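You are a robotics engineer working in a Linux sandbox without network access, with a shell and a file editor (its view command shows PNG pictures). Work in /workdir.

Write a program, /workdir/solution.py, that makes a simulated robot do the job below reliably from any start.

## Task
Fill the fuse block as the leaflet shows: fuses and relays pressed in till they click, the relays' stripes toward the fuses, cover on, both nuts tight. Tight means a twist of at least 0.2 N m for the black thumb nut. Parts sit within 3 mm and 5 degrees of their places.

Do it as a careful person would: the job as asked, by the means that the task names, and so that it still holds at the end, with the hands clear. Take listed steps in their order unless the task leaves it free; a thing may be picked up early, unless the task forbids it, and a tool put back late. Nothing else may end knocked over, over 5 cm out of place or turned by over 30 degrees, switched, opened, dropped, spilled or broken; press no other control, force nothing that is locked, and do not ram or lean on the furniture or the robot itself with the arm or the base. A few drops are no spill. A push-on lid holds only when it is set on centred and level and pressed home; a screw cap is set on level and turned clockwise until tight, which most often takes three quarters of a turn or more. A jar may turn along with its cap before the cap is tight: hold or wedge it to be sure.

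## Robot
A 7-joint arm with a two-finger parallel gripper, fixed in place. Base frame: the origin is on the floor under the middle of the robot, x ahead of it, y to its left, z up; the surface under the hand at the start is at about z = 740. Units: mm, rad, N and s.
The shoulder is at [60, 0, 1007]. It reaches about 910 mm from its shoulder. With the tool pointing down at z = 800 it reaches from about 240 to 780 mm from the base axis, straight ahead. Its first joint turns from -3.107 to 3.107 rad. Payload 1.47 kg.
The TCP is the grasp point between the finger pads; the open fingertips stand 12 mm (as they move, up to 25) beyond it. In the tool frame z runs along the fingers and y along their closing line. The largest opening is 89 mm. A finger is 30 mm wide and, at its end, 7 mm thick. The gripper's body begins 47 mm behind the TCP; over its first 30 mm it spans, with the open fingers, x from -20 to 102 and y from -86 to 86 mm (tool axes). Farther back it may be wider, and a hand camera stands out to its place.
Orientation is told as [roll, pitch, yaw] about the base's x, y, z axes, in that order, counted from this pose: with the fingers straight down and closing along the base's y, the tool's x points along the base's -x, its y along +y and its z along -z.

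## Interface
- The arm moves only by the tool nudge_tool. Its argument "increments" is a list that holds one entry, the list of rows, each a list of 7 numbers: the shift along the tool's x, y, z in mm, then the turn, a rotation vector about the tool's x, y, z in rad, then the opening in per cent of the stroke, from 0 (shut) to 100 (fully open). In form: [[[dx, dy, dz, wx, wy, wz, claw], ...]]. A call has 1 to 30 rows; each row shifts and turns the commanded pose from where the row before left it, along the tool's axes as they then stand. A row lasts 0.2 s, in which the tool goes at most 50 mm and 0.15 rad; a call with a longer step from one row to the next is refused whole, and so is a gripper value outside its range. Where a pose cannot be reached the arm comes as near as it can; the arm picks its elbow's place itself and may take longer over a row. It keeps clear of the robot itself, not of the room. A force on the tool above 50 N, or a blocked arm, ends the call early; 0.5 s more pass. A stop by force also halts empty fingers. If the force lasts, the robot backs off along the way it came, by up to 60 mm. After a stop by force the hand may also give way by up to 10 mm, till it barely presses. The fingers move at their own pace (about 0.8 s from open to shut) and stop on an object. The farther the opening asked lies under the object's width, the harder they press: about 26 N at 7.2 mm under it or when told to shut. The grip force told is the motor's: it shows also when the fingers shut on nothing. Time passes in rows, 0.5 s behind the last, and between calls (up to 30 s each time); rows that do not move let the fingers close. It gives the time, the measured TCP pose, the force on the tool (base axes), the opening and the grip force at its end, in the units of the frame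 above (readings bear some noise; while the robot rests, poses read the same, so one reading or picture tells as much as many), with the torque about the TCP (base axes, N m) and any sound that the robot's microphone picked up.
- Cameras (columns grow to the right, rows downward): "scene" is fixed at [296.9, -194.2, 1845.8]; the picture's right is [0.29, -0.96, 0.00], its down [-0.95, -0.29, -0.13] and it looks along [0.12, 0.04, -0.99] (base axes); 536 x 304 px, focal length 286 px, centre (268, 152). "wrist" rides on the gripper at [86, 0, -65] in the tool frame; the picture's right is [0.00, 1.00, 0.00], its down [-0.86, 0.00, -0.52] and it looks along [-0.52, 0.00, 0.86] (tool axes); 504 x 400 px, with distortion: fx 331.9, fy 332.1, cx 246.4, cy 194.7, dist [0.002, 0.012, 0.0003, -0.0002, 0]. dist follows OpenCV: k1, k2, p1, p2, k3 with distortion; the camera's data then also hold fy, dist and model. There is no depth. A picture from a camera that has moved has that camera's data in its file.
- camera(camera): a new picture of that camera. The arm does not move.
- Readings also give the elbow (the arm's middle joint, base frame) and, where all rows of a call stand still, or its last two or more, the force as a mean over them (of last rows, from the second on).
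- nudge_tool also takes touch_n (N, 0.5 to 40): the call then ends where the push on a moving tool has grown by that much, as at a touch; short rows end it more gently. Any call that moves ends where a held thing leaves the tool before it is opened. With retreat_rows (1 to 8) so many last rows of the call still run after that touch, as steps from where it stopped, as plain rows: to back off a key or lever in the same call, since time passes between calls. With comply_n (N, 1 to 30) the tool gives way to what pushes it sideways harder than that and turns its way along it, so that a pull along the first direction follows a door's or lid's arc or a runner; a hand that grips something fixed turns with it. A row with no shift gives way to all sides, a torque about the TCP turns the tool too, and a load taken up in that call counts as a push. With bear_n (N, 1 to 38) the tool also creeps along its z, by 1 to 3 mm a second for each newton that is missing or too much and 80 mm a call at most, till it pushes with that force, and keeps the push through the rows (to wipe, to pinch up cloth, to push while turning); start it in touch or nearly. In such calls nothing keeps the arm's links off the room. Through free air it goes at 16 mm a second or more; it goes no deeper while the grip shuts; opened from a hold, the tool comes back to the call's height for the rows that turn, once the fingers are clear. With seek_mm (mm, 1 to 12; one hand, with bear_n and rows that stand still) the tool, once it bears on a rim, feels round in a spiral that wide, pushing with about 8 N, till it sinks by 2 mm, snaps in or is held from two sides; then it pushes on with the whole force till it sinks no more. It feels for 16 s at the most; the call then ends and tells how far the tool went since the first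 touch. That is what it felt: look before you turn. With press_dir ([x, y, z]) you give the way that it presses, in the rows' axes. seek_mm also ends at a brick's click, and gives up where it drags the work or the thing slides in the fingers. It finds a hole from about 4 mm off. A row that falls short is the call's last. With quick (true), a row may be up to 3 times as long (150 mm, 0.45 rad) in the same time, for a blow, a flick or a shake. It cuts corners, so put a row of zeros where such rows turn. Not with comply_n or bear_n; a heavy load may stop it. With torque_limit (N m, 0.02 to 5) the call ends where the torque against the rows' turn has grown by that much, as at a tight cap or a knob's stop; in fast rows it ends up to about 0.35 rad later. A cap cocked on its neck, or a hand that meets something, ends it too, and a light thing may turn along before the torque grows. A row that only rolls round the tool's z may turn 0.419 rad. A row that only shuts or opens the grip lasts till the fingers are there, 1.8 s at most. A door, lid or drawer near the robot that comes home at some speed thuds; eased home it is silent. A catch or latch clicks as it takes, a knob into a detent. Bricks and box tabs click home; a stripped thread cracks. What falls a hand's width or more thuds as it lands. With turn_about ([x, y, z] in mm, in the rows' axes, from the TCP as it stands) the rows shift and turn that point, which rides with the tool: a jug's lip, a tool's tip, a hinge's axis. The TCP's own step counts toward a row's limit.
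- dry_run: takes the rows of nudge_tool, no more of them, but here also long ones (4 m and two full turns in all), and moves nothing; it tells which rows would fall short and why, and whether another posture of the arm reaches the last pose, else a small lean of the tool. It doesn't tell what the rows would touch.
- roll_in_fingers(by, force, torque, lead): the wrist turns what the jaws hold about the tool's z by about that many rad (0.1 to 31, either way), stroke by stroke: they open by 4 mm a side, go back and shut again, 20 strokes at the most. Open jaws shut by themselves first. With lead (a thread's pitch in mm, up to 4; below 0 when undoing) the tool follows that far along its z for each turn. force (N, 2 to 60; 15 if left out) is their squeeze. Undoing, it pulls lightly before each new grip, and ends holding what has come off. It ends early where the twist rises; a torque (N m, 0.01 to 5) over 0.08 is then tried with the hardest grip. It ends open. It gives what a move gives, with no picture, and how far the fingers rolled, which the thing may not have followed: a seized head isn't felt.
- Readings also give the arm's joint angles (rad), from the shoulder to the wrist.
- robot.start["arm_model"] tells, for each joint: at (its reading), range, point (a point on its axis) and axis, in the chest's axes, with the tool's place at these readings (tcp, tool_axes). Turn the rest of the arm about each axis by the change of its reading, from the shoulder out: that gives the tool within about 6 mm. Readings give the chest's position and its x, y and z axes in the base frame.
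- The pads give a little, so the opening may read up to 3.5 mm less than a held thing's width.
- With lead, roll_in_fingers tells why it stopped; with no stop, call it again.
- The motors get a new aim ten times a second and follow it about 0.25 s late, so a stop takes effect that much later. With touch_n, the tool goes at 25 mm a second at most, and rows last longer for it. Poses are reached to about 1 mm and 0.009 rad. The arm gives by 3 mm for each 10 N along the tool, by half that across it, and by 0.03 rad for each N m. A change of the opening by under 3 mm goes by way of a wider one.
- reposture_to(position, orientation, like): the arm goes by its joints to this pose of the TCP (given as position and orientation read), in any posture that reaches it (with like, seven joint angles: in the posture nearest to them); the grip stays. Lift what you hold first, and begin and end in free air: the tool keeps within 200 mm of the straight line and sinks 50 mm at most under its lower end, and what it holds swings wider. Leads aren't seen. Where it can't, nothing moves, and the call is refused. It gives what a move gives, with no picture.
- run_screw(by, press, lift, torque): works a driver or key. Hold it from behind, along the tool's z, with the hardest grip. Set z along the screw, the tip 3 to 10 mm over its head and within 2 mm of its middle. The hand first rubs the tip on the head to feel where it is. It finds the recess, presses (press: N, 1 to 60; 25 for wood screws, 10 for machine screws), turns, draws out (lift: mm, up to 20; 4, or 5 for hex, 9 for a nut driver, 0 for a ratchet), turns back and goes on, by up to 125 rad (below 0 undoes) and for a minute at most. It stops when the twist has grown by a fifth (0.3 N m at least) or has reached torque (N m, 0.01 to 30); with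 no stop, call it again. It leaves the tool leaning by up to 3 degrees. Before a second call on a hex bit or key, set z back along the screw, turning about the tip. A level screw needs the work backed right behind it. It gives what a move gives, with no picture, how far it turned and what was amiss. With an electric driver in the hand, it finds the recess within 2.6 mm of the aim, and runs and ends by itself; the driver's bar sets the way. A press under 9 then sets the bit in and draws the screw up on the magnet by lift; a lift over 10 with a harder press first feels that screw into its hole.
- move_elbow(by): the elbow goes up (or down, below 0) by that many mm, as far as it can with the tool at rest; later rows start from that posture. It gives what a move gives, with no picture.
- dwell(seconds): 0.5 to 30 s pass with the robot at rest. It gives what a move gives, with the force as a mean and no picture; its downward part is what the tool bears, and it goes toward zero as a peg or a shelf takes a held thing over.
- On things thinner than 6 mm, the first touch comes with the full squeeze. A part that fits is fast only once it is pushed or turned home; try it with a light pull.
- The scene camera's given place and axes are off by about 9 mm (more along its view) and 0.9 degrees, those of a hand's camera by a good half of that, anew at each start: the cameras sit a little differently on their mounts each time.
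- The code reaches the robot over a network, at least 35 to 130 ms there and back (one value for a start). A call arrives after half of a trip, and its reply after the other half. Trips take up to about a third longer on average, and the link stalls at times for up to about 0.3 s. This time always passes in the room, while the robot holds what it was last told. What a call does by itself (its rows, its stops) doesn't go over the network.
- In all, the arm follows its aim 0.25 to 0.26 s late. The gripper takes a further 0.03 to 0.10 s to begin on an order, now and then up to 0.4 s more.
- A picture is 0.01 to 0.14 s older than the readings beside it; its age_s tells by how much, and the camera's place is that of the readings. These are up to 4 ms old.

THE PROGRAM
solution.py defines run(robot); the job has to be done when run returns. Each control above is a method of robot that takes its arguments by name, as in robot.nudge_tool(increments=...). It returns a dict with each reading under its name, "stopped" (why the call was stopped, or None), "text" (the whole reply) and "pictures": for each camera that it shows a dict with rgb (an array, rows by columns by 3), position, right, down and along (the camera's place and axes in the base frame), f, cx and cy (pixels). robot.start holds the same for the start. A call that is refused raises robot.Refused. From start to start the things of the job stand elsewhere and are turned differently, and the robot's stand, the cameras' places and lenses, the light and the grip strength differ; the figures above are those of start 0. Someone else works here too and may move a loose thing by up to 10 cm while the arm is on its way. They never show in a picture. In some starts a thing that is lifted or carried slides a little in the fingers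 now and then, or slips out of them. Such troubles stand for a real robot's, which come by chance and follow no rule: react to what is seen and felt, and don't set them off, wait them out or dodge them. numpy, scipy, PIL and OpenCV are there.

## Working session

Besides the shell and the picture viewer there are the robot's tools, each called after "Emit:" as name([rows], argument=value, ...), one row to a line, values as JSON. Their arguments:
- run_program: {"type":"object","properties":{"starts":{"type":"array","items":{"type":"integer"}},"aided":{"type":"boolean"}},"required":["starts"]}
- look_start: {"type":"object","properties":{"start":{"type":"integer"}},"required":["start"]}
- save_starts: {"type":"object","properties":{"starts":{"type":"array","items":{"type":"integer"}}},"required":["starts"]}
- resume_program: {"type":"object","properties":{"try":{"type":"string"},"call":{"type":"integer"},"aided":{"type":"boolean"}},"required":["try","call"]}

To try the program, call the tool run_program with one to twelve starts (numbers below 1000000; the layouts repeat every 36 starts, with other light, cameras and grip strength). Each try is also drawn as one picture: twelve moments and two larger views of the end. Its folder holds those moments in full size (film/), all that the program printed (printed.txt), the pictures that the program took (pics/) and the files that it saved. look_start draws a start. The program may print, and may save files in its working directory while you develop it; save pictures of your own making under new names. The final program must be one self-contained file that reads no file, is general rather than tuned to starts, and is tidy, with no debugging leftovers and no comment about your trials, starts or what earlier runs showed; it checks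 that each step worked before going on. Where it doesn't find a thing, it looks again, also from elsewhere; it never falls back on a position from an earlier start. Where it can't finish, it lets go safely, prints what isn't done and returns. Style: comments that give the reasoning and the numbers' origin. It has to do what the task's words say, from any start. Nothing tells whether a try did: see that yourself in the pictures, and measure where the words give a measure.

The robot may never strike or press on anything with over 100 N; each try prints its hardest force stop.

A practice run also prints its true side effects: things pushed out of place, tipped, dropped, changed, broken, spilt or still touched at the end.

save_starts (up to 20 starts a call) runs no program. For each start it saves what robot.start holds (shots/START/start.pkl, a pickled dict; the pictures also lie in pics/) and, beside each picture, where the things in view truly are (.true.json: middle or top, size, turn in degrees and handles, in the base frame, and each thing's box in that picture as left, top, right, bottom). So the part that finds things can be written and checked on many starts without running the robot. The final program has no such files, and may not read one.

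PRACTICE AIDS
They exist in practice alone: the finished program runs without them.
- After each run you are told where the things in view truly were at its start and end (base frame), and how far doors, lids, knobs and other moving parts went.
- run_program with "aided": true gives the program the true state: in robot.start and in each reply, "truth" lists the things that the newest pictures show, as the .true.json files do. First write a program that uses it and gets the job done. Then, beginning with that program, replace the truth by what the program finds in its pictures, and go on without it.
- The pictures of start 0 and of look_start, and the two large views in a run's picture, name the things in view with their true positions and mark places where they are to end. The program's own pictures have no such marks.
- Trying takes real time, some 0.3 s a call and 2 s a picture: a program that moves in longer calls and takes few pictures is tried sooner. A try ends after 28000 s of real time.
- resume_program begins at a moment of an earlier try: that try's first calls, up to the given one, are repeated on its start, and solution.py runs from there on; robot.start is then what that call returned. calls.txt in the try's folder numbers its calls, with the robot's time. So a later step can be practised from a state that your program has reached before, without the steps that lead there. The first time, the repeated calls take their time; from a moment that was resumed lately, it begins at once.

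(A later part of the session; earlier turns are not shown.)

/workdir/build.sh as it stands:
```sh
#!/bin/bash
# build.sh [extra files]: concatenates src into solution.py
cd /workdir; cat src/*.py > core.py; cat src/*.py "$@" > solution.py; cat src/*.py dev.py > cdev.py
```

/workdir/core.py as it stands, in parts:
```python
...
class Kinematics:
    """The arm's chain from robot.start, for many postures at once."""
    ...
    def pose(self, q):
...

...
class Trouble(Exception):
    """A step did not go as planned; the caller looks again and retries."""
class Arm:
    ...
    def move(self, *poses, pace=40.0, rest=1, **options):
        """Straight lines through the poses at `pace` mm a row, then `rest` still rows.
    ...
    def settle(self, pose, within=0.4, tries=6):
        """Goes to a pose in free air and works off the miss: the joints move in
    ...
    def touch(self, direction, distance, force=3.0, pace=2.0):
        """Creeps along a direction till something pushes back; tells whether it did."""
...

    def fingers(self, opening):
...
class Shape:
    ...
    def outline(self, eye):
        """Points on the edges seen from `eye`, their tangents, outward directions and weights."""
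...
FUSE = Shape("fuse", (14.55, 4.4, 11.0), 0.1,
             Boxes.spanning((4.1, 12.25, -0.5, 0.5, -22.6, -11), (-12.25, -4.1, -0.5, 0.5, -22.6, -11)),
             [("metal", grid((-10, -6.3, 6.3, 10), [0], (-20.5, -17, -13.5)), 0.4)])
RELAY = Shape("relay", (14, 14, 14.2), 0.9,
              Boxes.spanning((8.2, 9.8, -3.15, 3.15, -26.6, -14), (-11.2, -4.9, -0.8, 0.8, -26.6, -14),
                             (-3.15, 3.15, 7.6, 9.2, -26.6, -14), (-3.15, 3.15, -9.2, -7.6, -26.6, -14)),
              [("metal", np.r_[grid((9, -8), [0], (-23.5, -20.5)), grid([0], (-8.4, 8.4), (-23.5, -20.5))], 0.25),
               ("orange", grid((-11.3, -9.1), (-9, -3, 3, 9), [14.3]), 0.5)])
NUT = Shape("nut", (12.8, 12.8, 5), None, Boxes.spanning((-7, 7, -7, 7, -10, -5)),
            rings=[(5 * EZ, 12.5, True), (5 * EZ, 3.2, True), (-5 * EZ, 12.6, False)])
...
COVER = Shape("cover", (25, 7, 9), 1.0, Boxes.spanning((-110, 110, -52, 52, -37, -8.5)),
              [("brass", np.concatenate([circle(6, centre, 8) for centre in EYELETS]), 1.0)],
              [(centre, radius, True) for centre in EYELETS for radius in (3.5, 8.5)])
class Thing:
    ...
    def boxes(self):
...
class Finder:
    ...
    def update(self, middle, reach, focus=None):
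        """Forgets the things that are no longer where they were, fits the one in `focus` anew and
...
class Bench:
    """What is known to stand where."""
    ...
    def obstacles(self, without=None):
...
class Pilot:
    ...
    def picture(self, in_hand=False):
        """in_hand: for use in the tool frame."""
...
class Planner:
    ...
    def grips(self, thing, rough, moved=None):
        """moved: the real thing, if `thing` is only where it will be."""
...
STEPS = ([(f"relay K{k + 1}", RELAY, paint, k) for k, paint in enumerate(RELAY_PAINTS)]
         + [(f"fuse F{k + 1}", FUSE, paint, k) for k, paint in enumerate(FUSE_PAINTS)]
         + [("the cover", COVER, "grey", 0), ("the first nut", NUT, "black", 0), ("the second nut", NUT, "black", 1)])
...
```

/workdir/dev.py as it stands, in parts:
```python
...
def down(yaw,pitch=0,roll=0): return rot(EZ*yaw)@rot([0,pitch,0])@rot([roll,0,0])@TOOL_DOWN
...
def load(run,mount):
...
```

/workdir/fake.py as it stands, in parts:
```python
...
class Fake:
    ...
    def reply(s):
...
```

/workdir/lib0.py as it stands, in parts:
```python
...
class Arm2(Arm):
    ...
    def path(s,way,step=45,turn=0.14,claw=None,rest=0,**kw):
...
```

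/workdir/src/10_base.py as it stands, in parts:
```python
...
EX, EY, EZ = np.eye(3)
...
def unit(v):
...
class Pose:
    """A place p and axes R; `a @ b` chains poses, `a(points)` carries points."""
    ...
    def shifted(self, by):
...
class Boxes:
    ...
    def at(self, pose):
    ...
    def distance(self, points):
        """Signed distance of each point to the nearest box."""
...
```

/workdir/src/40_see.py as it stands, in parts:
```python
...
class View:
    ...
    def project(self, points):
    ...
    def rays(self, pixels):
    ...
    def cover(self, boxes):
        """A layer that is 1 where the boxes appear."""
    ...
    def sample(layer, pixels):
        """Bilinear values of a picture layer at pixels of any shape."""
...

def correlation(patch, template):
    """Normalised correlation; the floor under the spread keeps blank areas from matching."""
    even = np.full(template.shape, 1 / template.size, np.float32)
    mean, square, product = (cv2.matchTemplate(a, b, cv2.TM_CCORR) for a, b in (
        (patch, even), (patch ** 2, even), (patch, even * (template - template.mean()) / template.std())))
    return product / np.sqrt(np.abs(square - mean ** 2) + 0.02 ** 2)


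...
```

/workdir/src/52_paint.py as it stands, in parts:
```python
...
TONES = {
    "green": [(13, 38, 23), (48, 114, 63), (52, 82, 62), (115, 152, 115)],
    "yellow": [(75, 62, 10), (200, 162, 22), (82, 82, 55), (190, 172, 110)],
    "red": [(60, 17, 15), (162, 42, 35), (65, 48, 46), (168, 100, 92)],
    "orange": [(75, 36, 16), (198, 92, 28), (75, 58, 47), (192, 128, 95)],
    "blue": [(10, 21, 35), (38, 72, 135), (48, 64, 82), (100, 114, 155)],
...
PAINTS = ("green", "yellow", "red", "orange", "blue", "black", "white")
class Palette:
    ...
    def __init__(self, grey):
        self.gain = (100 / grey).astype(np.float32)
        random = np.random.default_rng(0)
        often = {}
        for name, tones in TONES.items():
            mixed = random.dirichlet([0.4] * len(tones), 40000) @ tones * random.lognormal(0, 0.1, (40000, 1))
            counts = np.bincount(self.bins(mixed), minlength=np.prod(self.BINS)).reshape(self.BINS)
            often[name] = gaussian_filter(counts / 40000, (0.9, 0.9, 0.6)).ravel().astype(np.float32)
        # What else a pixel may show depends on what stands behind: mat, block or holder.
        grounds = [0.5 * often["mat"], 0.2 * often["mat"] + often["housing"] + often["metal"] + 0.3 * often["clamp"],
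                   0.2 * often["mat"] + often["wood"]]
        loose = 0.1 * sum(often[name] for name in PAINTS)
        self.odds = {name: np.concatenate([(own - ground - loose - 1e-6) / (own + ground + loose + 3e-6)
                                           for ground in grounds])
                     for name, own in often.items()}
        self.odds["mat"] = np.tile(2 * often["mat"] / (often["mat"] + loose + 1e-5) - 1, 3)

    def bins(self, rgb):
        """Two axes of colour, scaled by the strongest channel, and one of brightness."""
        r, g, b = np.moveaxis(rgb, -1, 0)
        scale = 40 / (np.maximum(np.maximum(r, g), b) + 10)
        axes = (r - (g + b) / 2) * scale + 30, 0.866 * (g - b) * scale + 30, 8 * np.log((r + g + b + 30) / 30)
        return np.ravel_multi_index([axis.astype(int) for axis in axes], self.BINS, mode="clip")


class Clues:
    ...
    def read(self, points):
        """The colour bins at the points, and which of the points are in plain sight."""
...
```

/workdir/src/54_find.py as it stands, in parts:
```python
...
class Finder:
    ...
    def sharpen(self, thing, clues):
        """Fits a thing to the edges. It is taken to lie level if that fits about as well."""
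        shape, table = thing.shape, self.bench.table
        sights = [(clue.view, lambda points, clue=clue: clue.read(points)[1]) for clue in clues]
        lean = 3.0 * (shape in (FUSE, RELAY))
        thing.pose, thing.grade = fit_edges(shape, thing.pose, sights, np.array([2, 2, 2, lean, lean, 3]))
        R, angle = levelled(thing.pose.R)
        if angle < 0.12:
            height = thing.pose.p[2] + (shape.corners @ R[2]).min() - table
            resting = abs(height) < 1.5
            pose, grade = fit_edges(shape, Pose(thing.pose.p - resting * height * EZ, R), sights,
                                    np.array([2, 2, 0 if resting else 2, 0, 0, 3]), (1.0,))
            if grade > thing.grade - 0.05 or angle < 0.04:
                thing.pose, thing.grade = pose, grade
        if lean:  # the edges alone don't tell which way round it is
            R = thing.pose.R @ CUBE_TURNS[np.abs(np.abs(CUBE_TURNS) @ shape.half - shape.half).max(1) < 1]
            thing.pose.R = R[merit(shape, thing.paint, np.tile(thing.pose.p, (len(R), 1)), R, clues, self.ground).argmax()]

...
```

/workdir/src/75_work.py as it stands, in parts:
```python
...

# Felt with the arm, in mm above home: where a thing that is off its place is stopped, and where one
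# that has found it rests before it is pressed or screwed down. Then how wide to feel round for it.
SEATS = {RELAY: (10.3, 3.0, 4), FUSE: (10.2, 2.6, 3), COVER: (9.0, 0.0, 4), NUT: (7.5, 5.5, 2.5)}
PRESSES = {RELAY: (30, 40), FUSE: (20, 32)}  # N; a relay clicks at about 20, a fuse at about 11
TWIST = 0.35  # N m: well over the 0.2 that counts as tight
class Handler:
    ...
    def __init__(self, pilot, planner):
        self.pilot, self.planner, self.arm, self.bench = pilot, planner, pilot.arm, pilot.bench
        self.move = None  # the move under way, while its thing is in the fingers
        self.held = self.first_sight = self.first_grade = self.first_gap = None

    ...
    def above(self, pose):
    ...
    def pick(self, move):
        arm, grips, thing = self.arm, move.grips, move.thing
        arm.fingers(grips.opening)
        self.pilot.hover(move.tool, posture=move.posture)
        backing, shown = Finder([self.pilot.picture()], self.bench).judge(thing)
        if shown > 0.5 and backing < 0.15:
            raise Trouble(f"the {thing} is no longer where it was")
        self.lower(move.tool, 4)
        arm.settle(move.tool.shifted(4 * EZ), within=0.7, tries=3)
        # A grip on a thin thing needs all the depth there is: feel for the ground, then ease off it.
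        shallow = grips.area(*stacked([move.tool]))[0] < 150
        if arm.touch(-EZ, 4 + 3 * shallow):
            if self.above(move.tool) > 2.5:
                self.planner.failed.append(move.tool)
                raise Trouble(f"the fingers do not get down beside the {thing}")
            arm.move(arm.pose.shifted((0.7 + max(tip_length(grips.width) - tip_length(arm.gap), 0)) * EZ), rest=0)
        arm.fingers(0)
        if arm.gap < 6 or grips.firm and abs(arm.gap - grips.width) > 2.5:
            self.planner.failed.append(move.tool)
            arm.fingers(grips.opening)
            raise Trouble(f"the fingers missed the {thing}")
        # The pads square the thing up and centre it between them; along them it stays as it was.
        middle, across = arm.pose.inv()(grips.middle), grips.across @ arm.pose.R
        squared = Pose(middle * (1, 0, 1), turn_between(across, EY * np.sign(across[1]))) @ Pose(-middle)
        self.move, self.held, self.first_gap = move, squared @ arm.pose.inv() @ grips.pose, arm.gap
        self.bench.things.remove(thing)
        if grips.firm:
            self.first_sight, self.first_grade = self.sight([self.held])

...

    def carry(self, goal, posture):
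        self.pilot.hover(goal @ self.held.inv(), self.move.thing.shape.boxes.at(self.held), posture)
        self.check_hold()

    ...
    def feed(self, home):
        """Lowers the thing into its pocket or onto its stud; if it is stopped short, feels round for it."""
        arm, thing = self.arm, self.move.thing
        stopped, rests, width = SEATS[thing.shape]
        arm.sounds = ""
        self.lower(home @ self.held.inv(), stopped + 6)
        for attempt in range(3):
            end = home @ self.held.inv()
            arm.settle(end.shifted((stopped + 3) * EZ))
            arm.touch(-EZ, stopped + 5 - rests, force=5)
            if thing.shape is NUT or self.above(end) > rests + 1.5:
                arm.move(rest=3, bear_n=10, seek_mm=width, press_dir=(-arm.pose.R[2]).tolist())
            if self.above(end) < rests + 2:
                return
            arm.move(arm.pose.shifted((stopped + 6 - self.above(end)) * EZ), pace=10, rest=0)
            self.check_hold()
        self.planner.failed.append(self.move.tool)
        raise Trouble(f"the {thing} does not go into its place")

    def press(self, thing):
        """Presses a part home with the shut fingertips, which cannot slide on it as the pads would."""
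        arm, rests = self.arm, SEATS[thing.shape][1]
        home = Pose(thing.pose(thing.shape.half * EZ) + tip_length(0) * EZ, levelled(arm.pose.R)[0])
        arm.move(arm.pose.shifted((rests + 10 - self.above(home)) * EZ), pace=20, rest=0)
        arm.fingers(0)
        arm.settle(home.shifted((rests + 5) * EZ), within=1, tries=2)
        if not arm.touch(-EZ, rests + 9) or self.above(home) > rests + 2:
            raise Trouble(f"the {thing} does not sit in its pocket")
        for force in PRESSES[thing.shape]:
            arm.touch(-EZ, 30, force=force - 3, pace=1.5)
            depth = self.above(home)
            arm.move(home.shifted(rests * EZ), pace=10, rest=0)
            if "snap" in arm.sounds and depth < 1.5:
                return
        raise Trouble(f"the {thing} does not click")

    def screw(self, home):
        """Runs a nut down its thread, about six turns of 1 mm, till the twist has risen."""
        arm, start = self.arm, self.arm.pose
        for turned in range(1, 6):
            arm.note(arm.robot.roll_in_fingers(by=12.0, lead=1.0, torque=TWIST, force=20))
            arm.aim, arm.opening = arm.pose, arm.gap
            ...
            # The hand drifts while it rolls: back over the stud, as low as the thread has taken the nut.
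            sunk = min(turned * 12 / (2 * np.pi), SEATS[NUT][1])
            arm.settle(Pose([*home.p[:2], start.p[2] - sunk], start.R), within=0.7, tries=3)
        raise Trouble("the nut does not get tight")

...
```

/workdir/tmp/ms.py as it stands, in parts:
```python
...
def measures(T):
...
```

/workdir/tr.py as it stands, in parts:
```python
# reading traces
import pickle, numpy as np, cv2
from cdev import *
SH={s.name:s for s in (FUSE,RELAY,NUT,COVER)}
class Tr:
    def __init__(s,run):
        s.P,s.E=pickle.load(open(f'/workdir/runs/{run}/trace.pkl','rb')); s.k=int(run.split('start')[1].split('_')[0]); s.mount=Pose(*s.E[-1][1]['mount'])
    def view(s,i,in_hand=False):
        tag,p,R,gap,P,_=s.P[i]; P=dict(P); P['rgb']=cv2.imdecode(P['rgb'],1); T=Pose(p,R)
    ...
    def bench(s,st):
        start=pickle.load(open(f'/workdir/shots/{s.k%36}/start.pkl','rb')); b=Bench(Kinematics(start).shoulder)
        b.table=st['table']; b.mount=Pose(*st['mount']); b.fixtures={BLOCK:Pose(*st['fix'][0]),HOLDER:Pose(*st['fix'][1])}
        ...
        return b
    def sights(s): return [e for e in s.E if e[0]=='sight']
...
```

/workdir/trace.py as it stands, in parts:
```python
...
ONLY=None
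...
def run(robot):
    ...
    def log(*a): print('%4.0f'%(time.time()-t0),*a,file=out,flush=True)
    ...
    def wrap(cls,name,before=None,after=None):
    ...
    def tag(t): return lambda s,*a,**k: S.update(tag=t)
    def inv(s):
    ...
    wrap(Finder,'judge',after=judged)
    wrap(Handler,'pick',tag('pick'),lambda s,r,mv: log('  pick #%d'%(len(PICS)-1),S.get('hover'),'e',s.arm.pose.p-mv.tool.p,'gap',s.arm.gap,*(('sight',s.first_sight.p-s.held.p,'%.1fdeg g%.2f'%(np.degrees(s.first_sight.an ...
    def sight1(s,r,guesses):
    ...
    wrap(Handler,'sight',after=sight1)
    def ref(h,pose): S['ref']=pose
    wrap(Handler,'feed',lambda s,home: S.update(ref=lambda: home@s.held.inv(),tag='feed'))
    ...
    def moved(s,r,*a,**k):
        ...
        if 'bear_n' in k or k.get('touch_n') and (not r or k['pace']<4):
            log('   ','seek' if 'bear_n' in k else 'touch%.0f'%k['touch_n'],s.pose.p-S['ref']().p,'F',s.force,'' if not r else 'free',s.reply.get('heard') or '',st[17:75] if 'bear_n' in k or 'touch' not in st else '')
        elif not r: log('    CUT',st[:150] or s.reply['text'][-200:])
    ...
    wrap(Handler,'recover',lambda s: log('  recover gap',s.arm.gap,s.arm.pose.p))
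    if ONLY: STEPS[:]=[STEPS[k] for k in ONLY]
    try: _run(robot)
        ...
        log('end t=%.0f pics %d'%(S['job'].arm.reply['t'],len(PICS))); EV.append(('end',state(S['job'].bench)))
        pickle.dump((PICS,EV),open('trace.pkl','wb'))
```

```bash
cd /workdir && python - <<'E'
p='/workdir/src/52_paint.py'; s=open(p).read()
a=s.index("        random = np.random.default_rng(0)"); b=s.index("    def bins(self")
s=s[:a]+'''        often = {name: self.spread(tones) for name, tones in TONES.items()}
        # On the holder, a part's sides are lit by the wood and mirror some of it.
        wood = np.array(TONES["wood"][1])
        warmed = often | {name: self.spread([*TONES[name], wood * (0.17 + 0.002 * np.array(TONES[name][1]))])
                          for name in PAINTS}
        # What else a pixel may show depends on what stands behind: mat, block or holder.
        grounds = [0.5 * often["mat"], 0.2 * often["mat"] + often["housing"] + often["metal"] + 0.3 * often["clamp"],
                   0.2 * often["mat"] + often["wood"]]
        loose = 0.1 * sum(often[name] for name in PAINTS)
        self.odds = {name: np.concatenate([(own[name] - ground - loose - 1e-6) / (own[name] + ground + loose + 3e-6)
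                                           for own, ground in zip((often, often, warmed), grounds)])
                     for name in TONES}
        self.odds["mat"] = np.tile(2 * often["mat"] / (often["mat"] + loose + 1e-5) - 1, 3)

    def spread(self, tones):
        """How often mixtures of the tones fall into each bin."""
        random = np.random.default_rng(0)
        mixed = random.dirichlet([0.4] * len(tones), 40000) @ np.array(tones) * random.lognormal(0, 0.1, (40000, 1))
        counts = np.bincount(self.bins(mixed), minlength=np.prod(self.BINS)).reshape(self.BINS)
        return gaussian_filter(counts / 40000, (0.9, 0.9, 0.6)).ravel().astype(np.float32)

'''+s[b:]
open(p,'w').write(s)
p='/workdir/src/54_find.py'; s=open(p).read()
s=s.replace('''        if angle < 0.12:
            height = thing.pose.p[2] + (shape.corners @ R[2]).min() - table
            resting = abs(height) < 1.5
''','''        height = thing.pose.p[2] + (shape.corners @ R[2]).min() - table
        resting = abs(height) < 1.5
        alone = resting and self.bench.obstacles().distance(thing.pose(shape.corners)).min() > 8  # nothing to lean on
        if angle < 0.12 + 0.1 * alone:
''')
s=s.replace("if grade > thing.grade - 0.05 or angle < 0.04:","if grade > thing.grade - 0.05 - 0.2 * alone or angle < 0.04:")
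open(p,'w').write(s)
E
./build.sh trace.py; python tmp/ms.py 019_start0 "[97,110,115,135]"
cat > tmp/sl.py <<'E'
import sys; sys.path.insert(0,'/workdir')
from tr import *
def steepness(view):
    g=cv2.GaussianBlur(np.log(view.image+20),(0,0),0.8)
    return np.sqrt(np.linalg.norm(cv2.Sobel(g,cv2.CV_32F,0,1),axis=2))
def slide(ref,now,shape,held):
    mask=cv2.dilate(ref.cover(shape.boxes.at(held)),np.ones((5,1),np.uint8))*ref.clear
    r,c=np.nonzero(mask); a=steepness(ref)[r,c]; B=steepness(now)
    sh=np.arange(-25,26); sc=np.array([np.corrcoef(a,B[np.clip(r+s,0,len(B)-1),c])[0,1] for s in sh])
    return sh[sc.argmax()],sc.max(),sc[25]
def model(now,shape,held):
    pts,tan,out,w=shape.outline(held.inv()(now.eye)); k=np.abs(tan@held.R[1])>.9
    px=now.project(held(pts[k])); B=steepness(now); sh=np.arange(-25,25.1,.5)
    sc=np.array([(now.sample(B,px+(0,s))*w[k]).sum()/w[k].sum() for s in sh]); return sh[sc.argmax()],sc.max(),sc[49:52].max()
if __name__=='__main__':
  T=Tr('019_start0'); S={e[1]:e for e in T.sights()}
  for a in sorted(S):
    if S[a][7]==1 and a+1 in S:
        e=S[a]; held=Pose(*e[4]); v0,v1=T.view(a,True),T.view(a+1,True)
        print(a,e[3],e[2],'corr %d %.2f/%.2f'%slide(v0,v1,SH[e[2]],held),' model %.1f %.2f/%.2f'%model(v0,SH[e[2]],held),' %.1f %.2f/%.2f'%model(v1,SH[e[2]],held))
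E
python tmp/sl.py
```

```text
97 101 green fuse judge (np.float64(0.3675315672162534), np.float64(4.0))
  sharpened [-0.89 -0.73 -1.67] [ 0. -0.  1.] 0.8928571428571429 (np.float64(0.6224087008578855), np.float64(4.0))
110 112 green fuse judge (np.float64(1.1797578230564065), np.float64(2.0))
  sharpened [-0.36  0.91  0.41] [-0.03  1.    0.06] 0.9019607843137255 (np.float64(1.2666343593188256), np.float64(2.0))
115 117 green fuse judge (np.float64(0.5701456275993295), np.float64(2.0))
  sharpened [ 1.77  1.81 -0.29] [ 0.03 -1.   -0.04] 0.803921568627451 (np.float64(1.1751766074583143), np.float64(2.0))
135 139 green fuse judge (np.float64(0.435209841364348), np.float64(4.0))
  sharpened [ 1.09  0.29 -1.29] [-0.  0.  1.] 0.8174273858921162 (np.float64(0.6753155235516657), np.float64(4.0))
26 black relay corr 0 0.82/0.82  model 1.0 1.25/1.18  0.5 1.52/1.52
31 blue relay corr 1 0.71/0.69  model -3.5 1.42/1.16  3.0 1.86/0.79
36 blue relay corr 0 0.88/0.88  model 0.5 1.23/1.23  1.0 1.27/1.25
41 black relay corr 0 0.19/0.19  model 2.0 0.48/0.42  1.0 1.41/1.35
46 black relay corr 0 0.64/0.64  model 0.0 1.10/1.10  2.0 1.11/0.92
51 black relay corr 0 0.74/0.74  model 1.0 1.15/1.10  1.0 1.34/1.31
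57 white relay corr 0 0.85/0.85  model 0.0 1.08/1.08  -4.0 1.10/0.60
62 white relay corr 0 0.55/0.55  model -0.5 0.90/0.90  -1.5 1.31/1.15
67 white relay corr 0 0.56/0.56  model 1.0 1.05/1.03  0.0 1.27/1.27
73 white relay corr 0 0.57/0.57  model 1.0 0.96/0.93  -1.5 1.32/1.22
79 green fuse corr -1 0.52/0.50  model 2.0 1.45/1.24  -4.0 1.10/0.94
85 green fuse corr 0 0.64/0.64  model -0.5 1.11/1.11  -2.5 1.32/0.70
90 green fuse corr 1 0.65/0.62  model -1.5 1.48/1.35  4.5 1.89/0.46
95 green fuse corr 1 0.68/0.65  model -1.0 1.51/1.48  5.0 1.90/0.39
108 green fuse corr 0 0.48/0.48  model 19.5 1.14/1.01  -1.0 1.26/1.26
113 green fuse corr 0 0.61/0.61  model -0.5 1.39/1.39  4.5 1.90/0.45
118 green fuse corr 1 0.71/0.71  model -2.5 1.31/0.90  0.5 1.90/1.90
123 green fuse corr 1 0.67/0.64  model -1.5 1.46/1.33  4.0 1.91/0.60
128 green fuse corr 0 0.60/0.60  model -0.5 1.36/1.36  4.0 1.77/0.54
133 green fuse corr 1 0.67/0.64  model 1.5 1.23/1.19  6.0 1.76/0.41
```

```bash
cd /workdir && python - <<'E'
p='/workdir/src/75_work.py'; s=open(p).read()
a=s.index("        if grips.firm:\n            self.first_sight"); b=s.index("    def carry(self")
s=s[:a]+'''        self.first_sight = self.pilot.picture(in_hand=True) if grips.firm else None

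    def check_hold(self):
        """Notices a slip by the fingers' gap, and a slide along the pads by comparing pictures.
        One camera cannot see a slide along its line of sight: that is left to touch."""
        thing, first = self.move.thing, self.first_sight
        if self.arm.gap < 6 or first and abs(self.arm.gap - self.first_gap) > 2:
            raise Trouble(f"the {thing} slipped in the fingers")
        if first:
            now = self.pilot.picture(in_hand=True)
            if shift := slide_between(first, now, thing.shape.boxes.at(self.held)):
                sight = unit(now.rays(now.project(self.held.p) + (0, shift)))
                self.held = Pose(now.eye + sight * np.linalg.norm(self.held.p - now.eye), self.held.R)
                self.first_sight = now

'''+s[b:]
s=s.replace("self.held = self.first_sight = self.first_grade = self.first_gap = None","self.held = self.first_sight = self.first_gap = None")
s=s.replace('''# Felt with the arm, in mm above home: where a thing that is off its place is stopped, and where one
# that has found it rests before it is pressed or screwed down. Then how wide to feel round for it.
SEATS = {RELAY: (10.3, 3.0, 4), FUSE: (10.2, 2.6, 3), COVER: (9.0, 0.0, 4), NUT: (7.5, 5.5, 2.5)}
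''','''# Felt with the arm, in mm above home: the highest that a thing is stopped if it is a little off its place,
# and the highest that one rests which has found it. Then how wide to feel round for the place.
SEATS = {RELAY: (10.3, 6.8, 4), FUSE: (10.2, 6.8, 3), COVER: (9.0, 3.0, 4), NUT: (7.5, 6.8, 2.5)}
THREAD = 5.5  # mm that a nut runs down its stud
''')
s=s.replace('''            arm.touch(-EZ, stopped + 5 - rests, force=5)
            if thing.shape is NUT or self.above(end) > rests + 1.5:
                arm.move(rest=3, bear_n=10, seek_mm=width, press_dir=(-arm.pose.R[2]).tolist())
            if self.above(end) < rests + 2:
''','''            arm.touch(-EZ, stopped + 6, force=4)
            if thing.shape is NUT or self.above(end) > rests - 1:
                arm.move(rest=3, bear_n=10, seek_mm=width, press_dir=(-arm.pose.R[2]).tolist())
            if self.above(end) < rests:
''')
s=s.replace('''        arm.move(arm.pose.shifted((rests + 10 - self.above(home)) * EZ), pace=20, rest=0)
        arm.fingers(0)
        arm.settle(home.shifted((rests + 5) * EZ), within=1, tries=2)
        if not arm.touch(-EZ, rests + 9) or self.above(home) > rests + 2:
            raise Trouble(f"the {thing} does not sit in its pocket")
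        for force in PRESSES[thing.shape]:
            arm.touch(-EZ, 30, force=force - 3, pace=1.5)
            depth = self.above(home)
            arm.move(home.shifted(rests * EZ), pace=10, rest=0)
            if "snap" in arm.sounds and depth < 1.5:
                return
''','''        arm.move(home.shifted((rests + 6) * EZ), pace=20, rest=0)
        arm.fingers(0)
        if not arm.touch(-EZ, rests + 10, pace=3) or self.above(home) > rests + 0.8:
            raise Trouble(f"the {thing} does not sit in its pocket")
        for force in PRESSES[thing.shape]:
            if "snap" not in arm.sounds:
                arm.touch(-EZ, 30, force=force)
        if "snap" not in arm.sounds:
''')
s=s.replace('''        if "snap" not in arm.sounds:
        raise Trouble(f"the {thing} does not click")''','''        if "snap" not in arm.sounds:
            raise Trouble(f"the {thing} does not click")''')
s=s.replace("PRESSES = {RELAY: (30, 40), FUSE: (20, 32)}","PRESSES = {RELAY: (27, 36), FUSE: (17, 28)}")
s=s.replace("SEATS[NUT][1])\n","THREAD)\n")
open(p,'w').write(s)
p='/workdir/src/40_see.py'; s=open(p).read()
s=s.replace('''def correlation(patch, template):''','''def slide_between(first, now, boxes):
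    """By how many rows of pixels the thing in the boxes has gone down between two views, if clearly at all.
    Its edges are compared, since its shading changes as the hand turns."""
    def edges(view):
        logs = cv2.GaussianBlur(np.log(view.image + 20), (0, 0), 0.8)
        return np.sqrt(np.linalg.norm(cv2.Sobel(logs, cv2.CV_32F, 0, 1), axis=2))

    rows, columns = np.nonzero(cv2.dilate(first.cover(boxes), np.ones((5, 1), np.uint8)) * first.clear)
    before, after = edges(first)[rows, columns], edges(now)
    scores = {shift: np.corrcoef(before, after[np.clip(rows + shift, 0, len(after) - 1), columns])[0, 1]
              for shift in range(-30, 31)}
    best = max(scores, key=scores.get)
    return best if abs(best) > 2 and scores[best] > max(0.35, scores[0] + 0.08) else 0


def correlation(patch, template):''')
open(p,'w').write(s)
p='/workdir/trace.py'; s=open(p).read()
a=s.index("    wrap(Handler,'pick',tag('pick')"); b=s.index("    def ref(h,pose)")
s=s[:a]+'''    def intool(s):
        if not S['truth']: return ''
        t=min(S['truth'],key=lambda t:np.linalg.norm(np.array(t['centre'])-s.arm.pose((0,0,25)))); c=s.move.thing.shape.corners
        return 'true-held',s.arm.pose.inv()(np.array(t['centre'])+(.5,.9,.6))-s.held((c.min(0)+c.max(0))/2),'tilt',t['tilt']
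    def pick1(s,r,mv):
        log('  pick #%d'%(len(PICS)-1),S.get('hover'),'e',s.arm.pose.p-mv.tool.p,'gap',s.arm.gap,*(intool(s) if mv.grips.firm else ()))
        EV.append(('sight',len(PICS)-1,s.move.thing.shape.name,s.move.thing.paint,(s.held.p,s.held.R),None,0,1))
    wrap(Handler,'pick',tag('pick'),pick1)
    def hold1(s,r):
        if s.first_sight: log('  hold #%d'%(len(PICS)-1),'SLID %s'%(s.held.p-S['held'].p) if s.held is not S['held'] else '',*intool(s))
    wrap(Handler,'check_hold',lambda s: S.update(held=s.held),hold1)
'''+s[b:]
s=s.replace("""st[17:75] if 'bear_n' in k or 'touch' not in st else '')""","""st[17:60] if 'bear_n' in k else '' if 'as much as' in st or r else 'CUT '+(st[:100] or s.reply['text'][-300:]))""").replace(",'F',s.force,",",")
open(p,'w').write(s)
E
cat > only.sh <<'E'
#!/bin/bash
cd /workdir; sed "s/^ONLY=None/ONLY=$1/" trace.py > tmp/trace_only.py; ./build.sh tmp/trace_only.py; python -c "import solution"
E
chmod +x only.sh; ./only.sh "[0,4,5,12,13,14]"
```

```text
(no output)
```

Emit:
run_program(starts=[0], aided=true)

```text
start 0: the program ran to its end; ended at 863 s after 378 calls; force stops 0; side effects: none; picture: runs/020_start0/film.png
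truly, at the start (base frame, mm): clear cover middle [622.0, 191.0, 763.0], turned -58.0 degrees; black relay middle [367.0, -161.0, 760.0], turned -112.0 degrees; blue relay middle [440.0, -515.0, 754.0], turned -49.0 degrees; black relay middle [421.0, -327.0, 754.0], turned -92.0 degrees; white relay middle [374.0, -296.0, 760.0], turned 109.0 degrees; green blade fuse middle [673.0, -154.0, 744.0], turned 65.0 degrees; yellow blade fuse middle [350.0, -357.0, 744.0], turned 171.0 degrees; red blade fuse middle [717.0, -352.0, 744.0], turned -82.0 degrees; orange blade fuse middle [735.0, -297.0, 744.0], turned 24.0 degrees; blue blade fuse middle [471.0, -268.0, 744.0], turned 32.0 degrees; yellow blade fuse middle [673.0, -454.0, 744.0], turned 86.0 degrees; orange blade fuse middle [496.0, -172.0, 749.0], turned 0.0 degrees; green blade fuse middle [661.0, -228.0, 744.0], turned 147.0 degrees; black thumb nut middle [402.0, -81.0, 747.0], turned -126.0 degrees; black thumb nut middle [397.0, 77.0, 747.0], turned -104.0 degrees; leaflet middle [851.0, -21.0, 873.0], turned -87.0 degrees
truly, at the end (base frame, mm): clear cover middle [571.0, -120.0, 805.0], turned -90.0 degrees; black relay middle [597.0, -57.0, 782.0], turned -90.0 degrees; blue relay middle [440.0, -515.0, 754.0], turned -49.0 degrees; black relay middle [421.0, -327.0, 754.0], turned -92.0 degrees; white relay middle [374.0, -296.0, 760.0], turned 109.0 degrees; green blade fuse middle [543.0, -50.0, 779.0], turned 90.0 degrees; yellow blade fuse middle [544.0, -70.0, 778.0], turned 90.0 degrees; red blade fuse middle [717.0, -352.0, 744.0], turned -82.0 degrees; orange blade fuse middle [735.0, -297.0, 744.0], turned 24.0 degrees; blue blade fuse middle [471.0, -268.0, 744.0], turned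 32.0 degrees; yellow blade fuse middle [673.0, -454.0, 744.0], turned 86.0 degrees; orange blade fuse middle [496.0, -172.0, 749.0], turned 0.0 degrees; green blade fuse middle [661.0, -228.0, 744.0], turned 147.0 degrees; black thumb nut middle [570.0, -24.0, 817.0], turned -132.0 degrees; black thumb nut middle [570.0, -216.0, 817.0], turned 152.0 degrees
All parts clicked, the cover is on and both nuts are tight.
```

```bash
cd /workdir && cut -c1-260 runs/020_start0/trace.txt | head -120
```

```text
  97 survey 
  97 == relay K1 t=98
 110  measure #23+2 black relay [ 367.5 -160.2  767.1] d [-0.1 -0.2  0. ] zax 1.00 g0.90 
 111  plan place w28 0>0 A560 c0.1 [597.4 -56.2 788.6]
 116     touch3 [ 0.1 -0.1 -0. ] free  
 118   pick #26 hover 0.97/1.00 e [ 0.1 -0.1  0.1] gap 28.0 true-held [ 0.5 -1.5  0.3] tilt 0
 122   hold #27  true-held [-0.1 -0.9  0.1] tilt 0
 131     touch4 [ 0.8  0.6 10.3]   
 137     seek [-0.4 -0.4  5.1]    it sank and bears again, or is held from t
 142     touch3 [ 0.3 -0.8  5.4]   
 144     touch27 [ 0.2 -0.1 -0.2]  snap 
 146 == fuse F1 t=164
 152  measure #28+3 green fuse [ 675.5 -147.9  744.9] d [-0.6  0.3  0. ] zax 0.00 g0.80 
 152  plan slot w29 -38>52 A45 c1.8 [ 520.2 -305.   770.1]
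 159     touch3 [ 0.4 -0.5 -1.3]   
 161   pick #32 hover 0.00/0.00 e [-0.8 -0.1 -0.1] gap 29.1 true-held [-0.6  0.2 -0.4] tilt 90
 167   hold #33  true-held [0.4 0.1 0.9] tilt 1
 172     touch2 [ 0.1 -0.4  3.2]   
 176     touch2 [ 0.3  1.7 10. ]   
 179     touch2 [-1.1 -1.4  0. ] free  
 186  measure #34+2 green fuse [ 519.  -305.5  768.6] d [-1.2 -0.4 -1.5] zax 1.00 g0.93 
 187  plan place w9 0>0 A348 c0.2 [543.4 -49.2 784.7]
 192     touch3 [ 0.3  0.5 -0.3] free  
 194   pick #37 hover 0.41/1.00 e [ 0.2  0.5 -0.4] gap 9.1 true-held [ 0.5 -0.9  0.2] tilt 1
 201   hold #38  true-held [ 0.6 -0.4  0.6] tilt 0
 206     touch4 [ 0.4 -0.6  8.9]   
 215     seek [-1.1 -1.1  0.8]  snap  it sank and bears again, or is held from t
 218     touch3 [ 0.9 -0.2  0.6]   
 220 == fuse F2 t=262
 225  measure #39+2 yellow fuse [ 344.5 -355.1  744.9] d [0.1 0.2 0. ] zax -0.00 g0.83 
 226  plan slot w29 -38>52 A45 c1.9 [ 520.2 -305.   770.1]
 233     touch3 [ 0.2  0.1 -1.2]   
 236   pick #42 hover 0.69/1.00 e [-0.1  0.  -0.4] gap 29.2 true-held [-0.5  1.  -0.5] tilt 90
 243   hold #43  true-held [0.7 0.4 0.7] tilt 0
 248     touch2 [ 0.4 -0.3 -0.3] free  
 256  measure #44+2 yellow fuse [ 520.7 -303.9  768.3] d [ 0.5  1.2 -1.8] zax 1.00 g0.90 
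 256  plan place w9 0>0 A261 c0.3 [543.4 -69.2 784.7]
 261     touch3 [ 0.4 -0.1 -0.1] free  
 264   pick #47 hover 0.45/1.00 e [ 0.4 -0.1  0. ] gap 9.1 true-held [-0.2  0.  -0.1] tilt 3
 269   hold #48  true-held [ 0.2 -0.2 -0.9] tilt 3
 276     touch4 [ 0.5 -0.   6.8]   
 285     seek [-1.  -2.2  2.9]    it sank and bears again, or is held from t
 287     touch3 [ 0.6 -0.6  3.5]   
 288     touch17 [ 1.3 -0.3 -0.1]  snap 
 290 == the cover t=351
 296  measure #49+2 grey cover [622.3 191.6 777.5] d [ 0.4 -0.1  0. ] zax 1.00 g0.83 
 296  plan place w14 0>0 A464 c0.4 [ 570.4 -119.2  819.5]
 302     touch3 [0.3 0.6 0.6] free  
 304   pick #52 hover 1.19/1.00 e [0.2 0.5 0.5] gap 14.1 true-held [ 0.4 -0.7 -0.1] tilt 0
 307   hold #53  true-held [-0.6 -0.1 -0.1] tilt 0
 311     touch4 [0.3 0.1 0.1]   
 312 == the first nut t=387
 316  measure #54+2 black nut [402.5 -80.6 750.5] d [-0.4 -0.1  0. ] zax 1.00 g0.90 
 317  plan place w26 0>0 A286 c0.3 [570.5 -23.2 820.5]
 321     touch3 [ 0.  -0.6 -0.4] free  
 323   pick #57 hover 0.66/1.00 e [ 0.  -0.6 -0.3] gap 25.0 true-held [ 0.8 -1.4 -0.6] tilt 1
 329   hold #58  true-held [ 0.7 -1.1 -0.7] tilt 1
 332     touch4 [-0.2 -1.   5.9]   
 343     seek [-0.1 -0.9  5.5]    it sank and bears again, or is held from t
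 373     roll 12.008 None [-0.  -0.8  3.5] 
 401     roll 12.008 None [-0.2 -1.1  2.1] 
 436     roll 12.008 None [-0.7 -1.1 -0.9] 
 470     roll 4.416 the twist at the wrist rose to the torque asked for [-0.6 -0.7 -2.3] 
 472 == the second nut t=617
 476  measure #59+2 black nut [397.2  77.7 750.5] d [-0.3  0.   0. ] zax 1.00 g0.88 
 477  plan place w26 0>0 A286 c0.4 [ 570.4 -215.2  820.5]
 481     touch3 [-0.4 -0.5 -0.2] free  
 483   pick #62 hover 0.75/1.00 e [-0.5 -0.5 -0.3] gap 25.3 true-held [ 0.4 -0.3 -0.6] tilt 1
 488   hold #63  true-held [-0.6 -1.1 -0.7] tilt 0
 491     touch4 [-0.8 -0.5  6.1]   
 503     seek [-0.4  0.   5. ]    it sank and bears again, or is held from t
 526     roll 12.008 None [-0.  -1.6  2.4] 
 549     roll 12.008 None [ 0.3 -1.  -0.1] 
 585     roll 12.008 None [ 0.1 -1.2 -1.3] 
 619     roll 4.573 the twist at the wrist rose to the torque asked for [ 0.3 -1.3 -2.1] 
 620   recover gap 88.7 [ 569.6 -215.   863. ]
 623 end t=863 pics 65
```

```bash
cd /workdir && python - <<'E'
p='trace.py'; s=open(p).read()
s=s.replace("if ONLY: STEPS","if ONLY is not None: STEPS")
s=s.replace("pickle.dump((PICS,EV),open('trace.pkl','wb'))","pickle.dump((PICS,EV),open('trace.pkl','wb')); pickle.dump({k:v for k,v in robot.start.items() if k!='pictures'},open('start.pkl','wb'))")
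open(p,'w').write(s)
p='tr.py'; s=open(p).read()
s=s.replace("s.mount=Pose(*s.E[-1][1]['mount'])","s.mount=Pose(*s.E[-1][1]['mount'])\n        f=f'/workdir/runs/{run}/start.pkl'; s.start=pickle.load(open(f if os.path.exists(f) else f'/workdir/shots/{s.k%36}/start.pkl','rb'))").replace("import pickle,","import os, pickle,")
s=s.replace("start=pickle.load(open(f'/workdir/shots/{s.k%36}/start.pkl','rb')); b=Bench(Kinematics(start).shoulder)","b=Bench(Kinematics(s.start).shoulder)")
open(p,'w').write(s)
E
./only.sh "[]"
```

```text
(no output)
```

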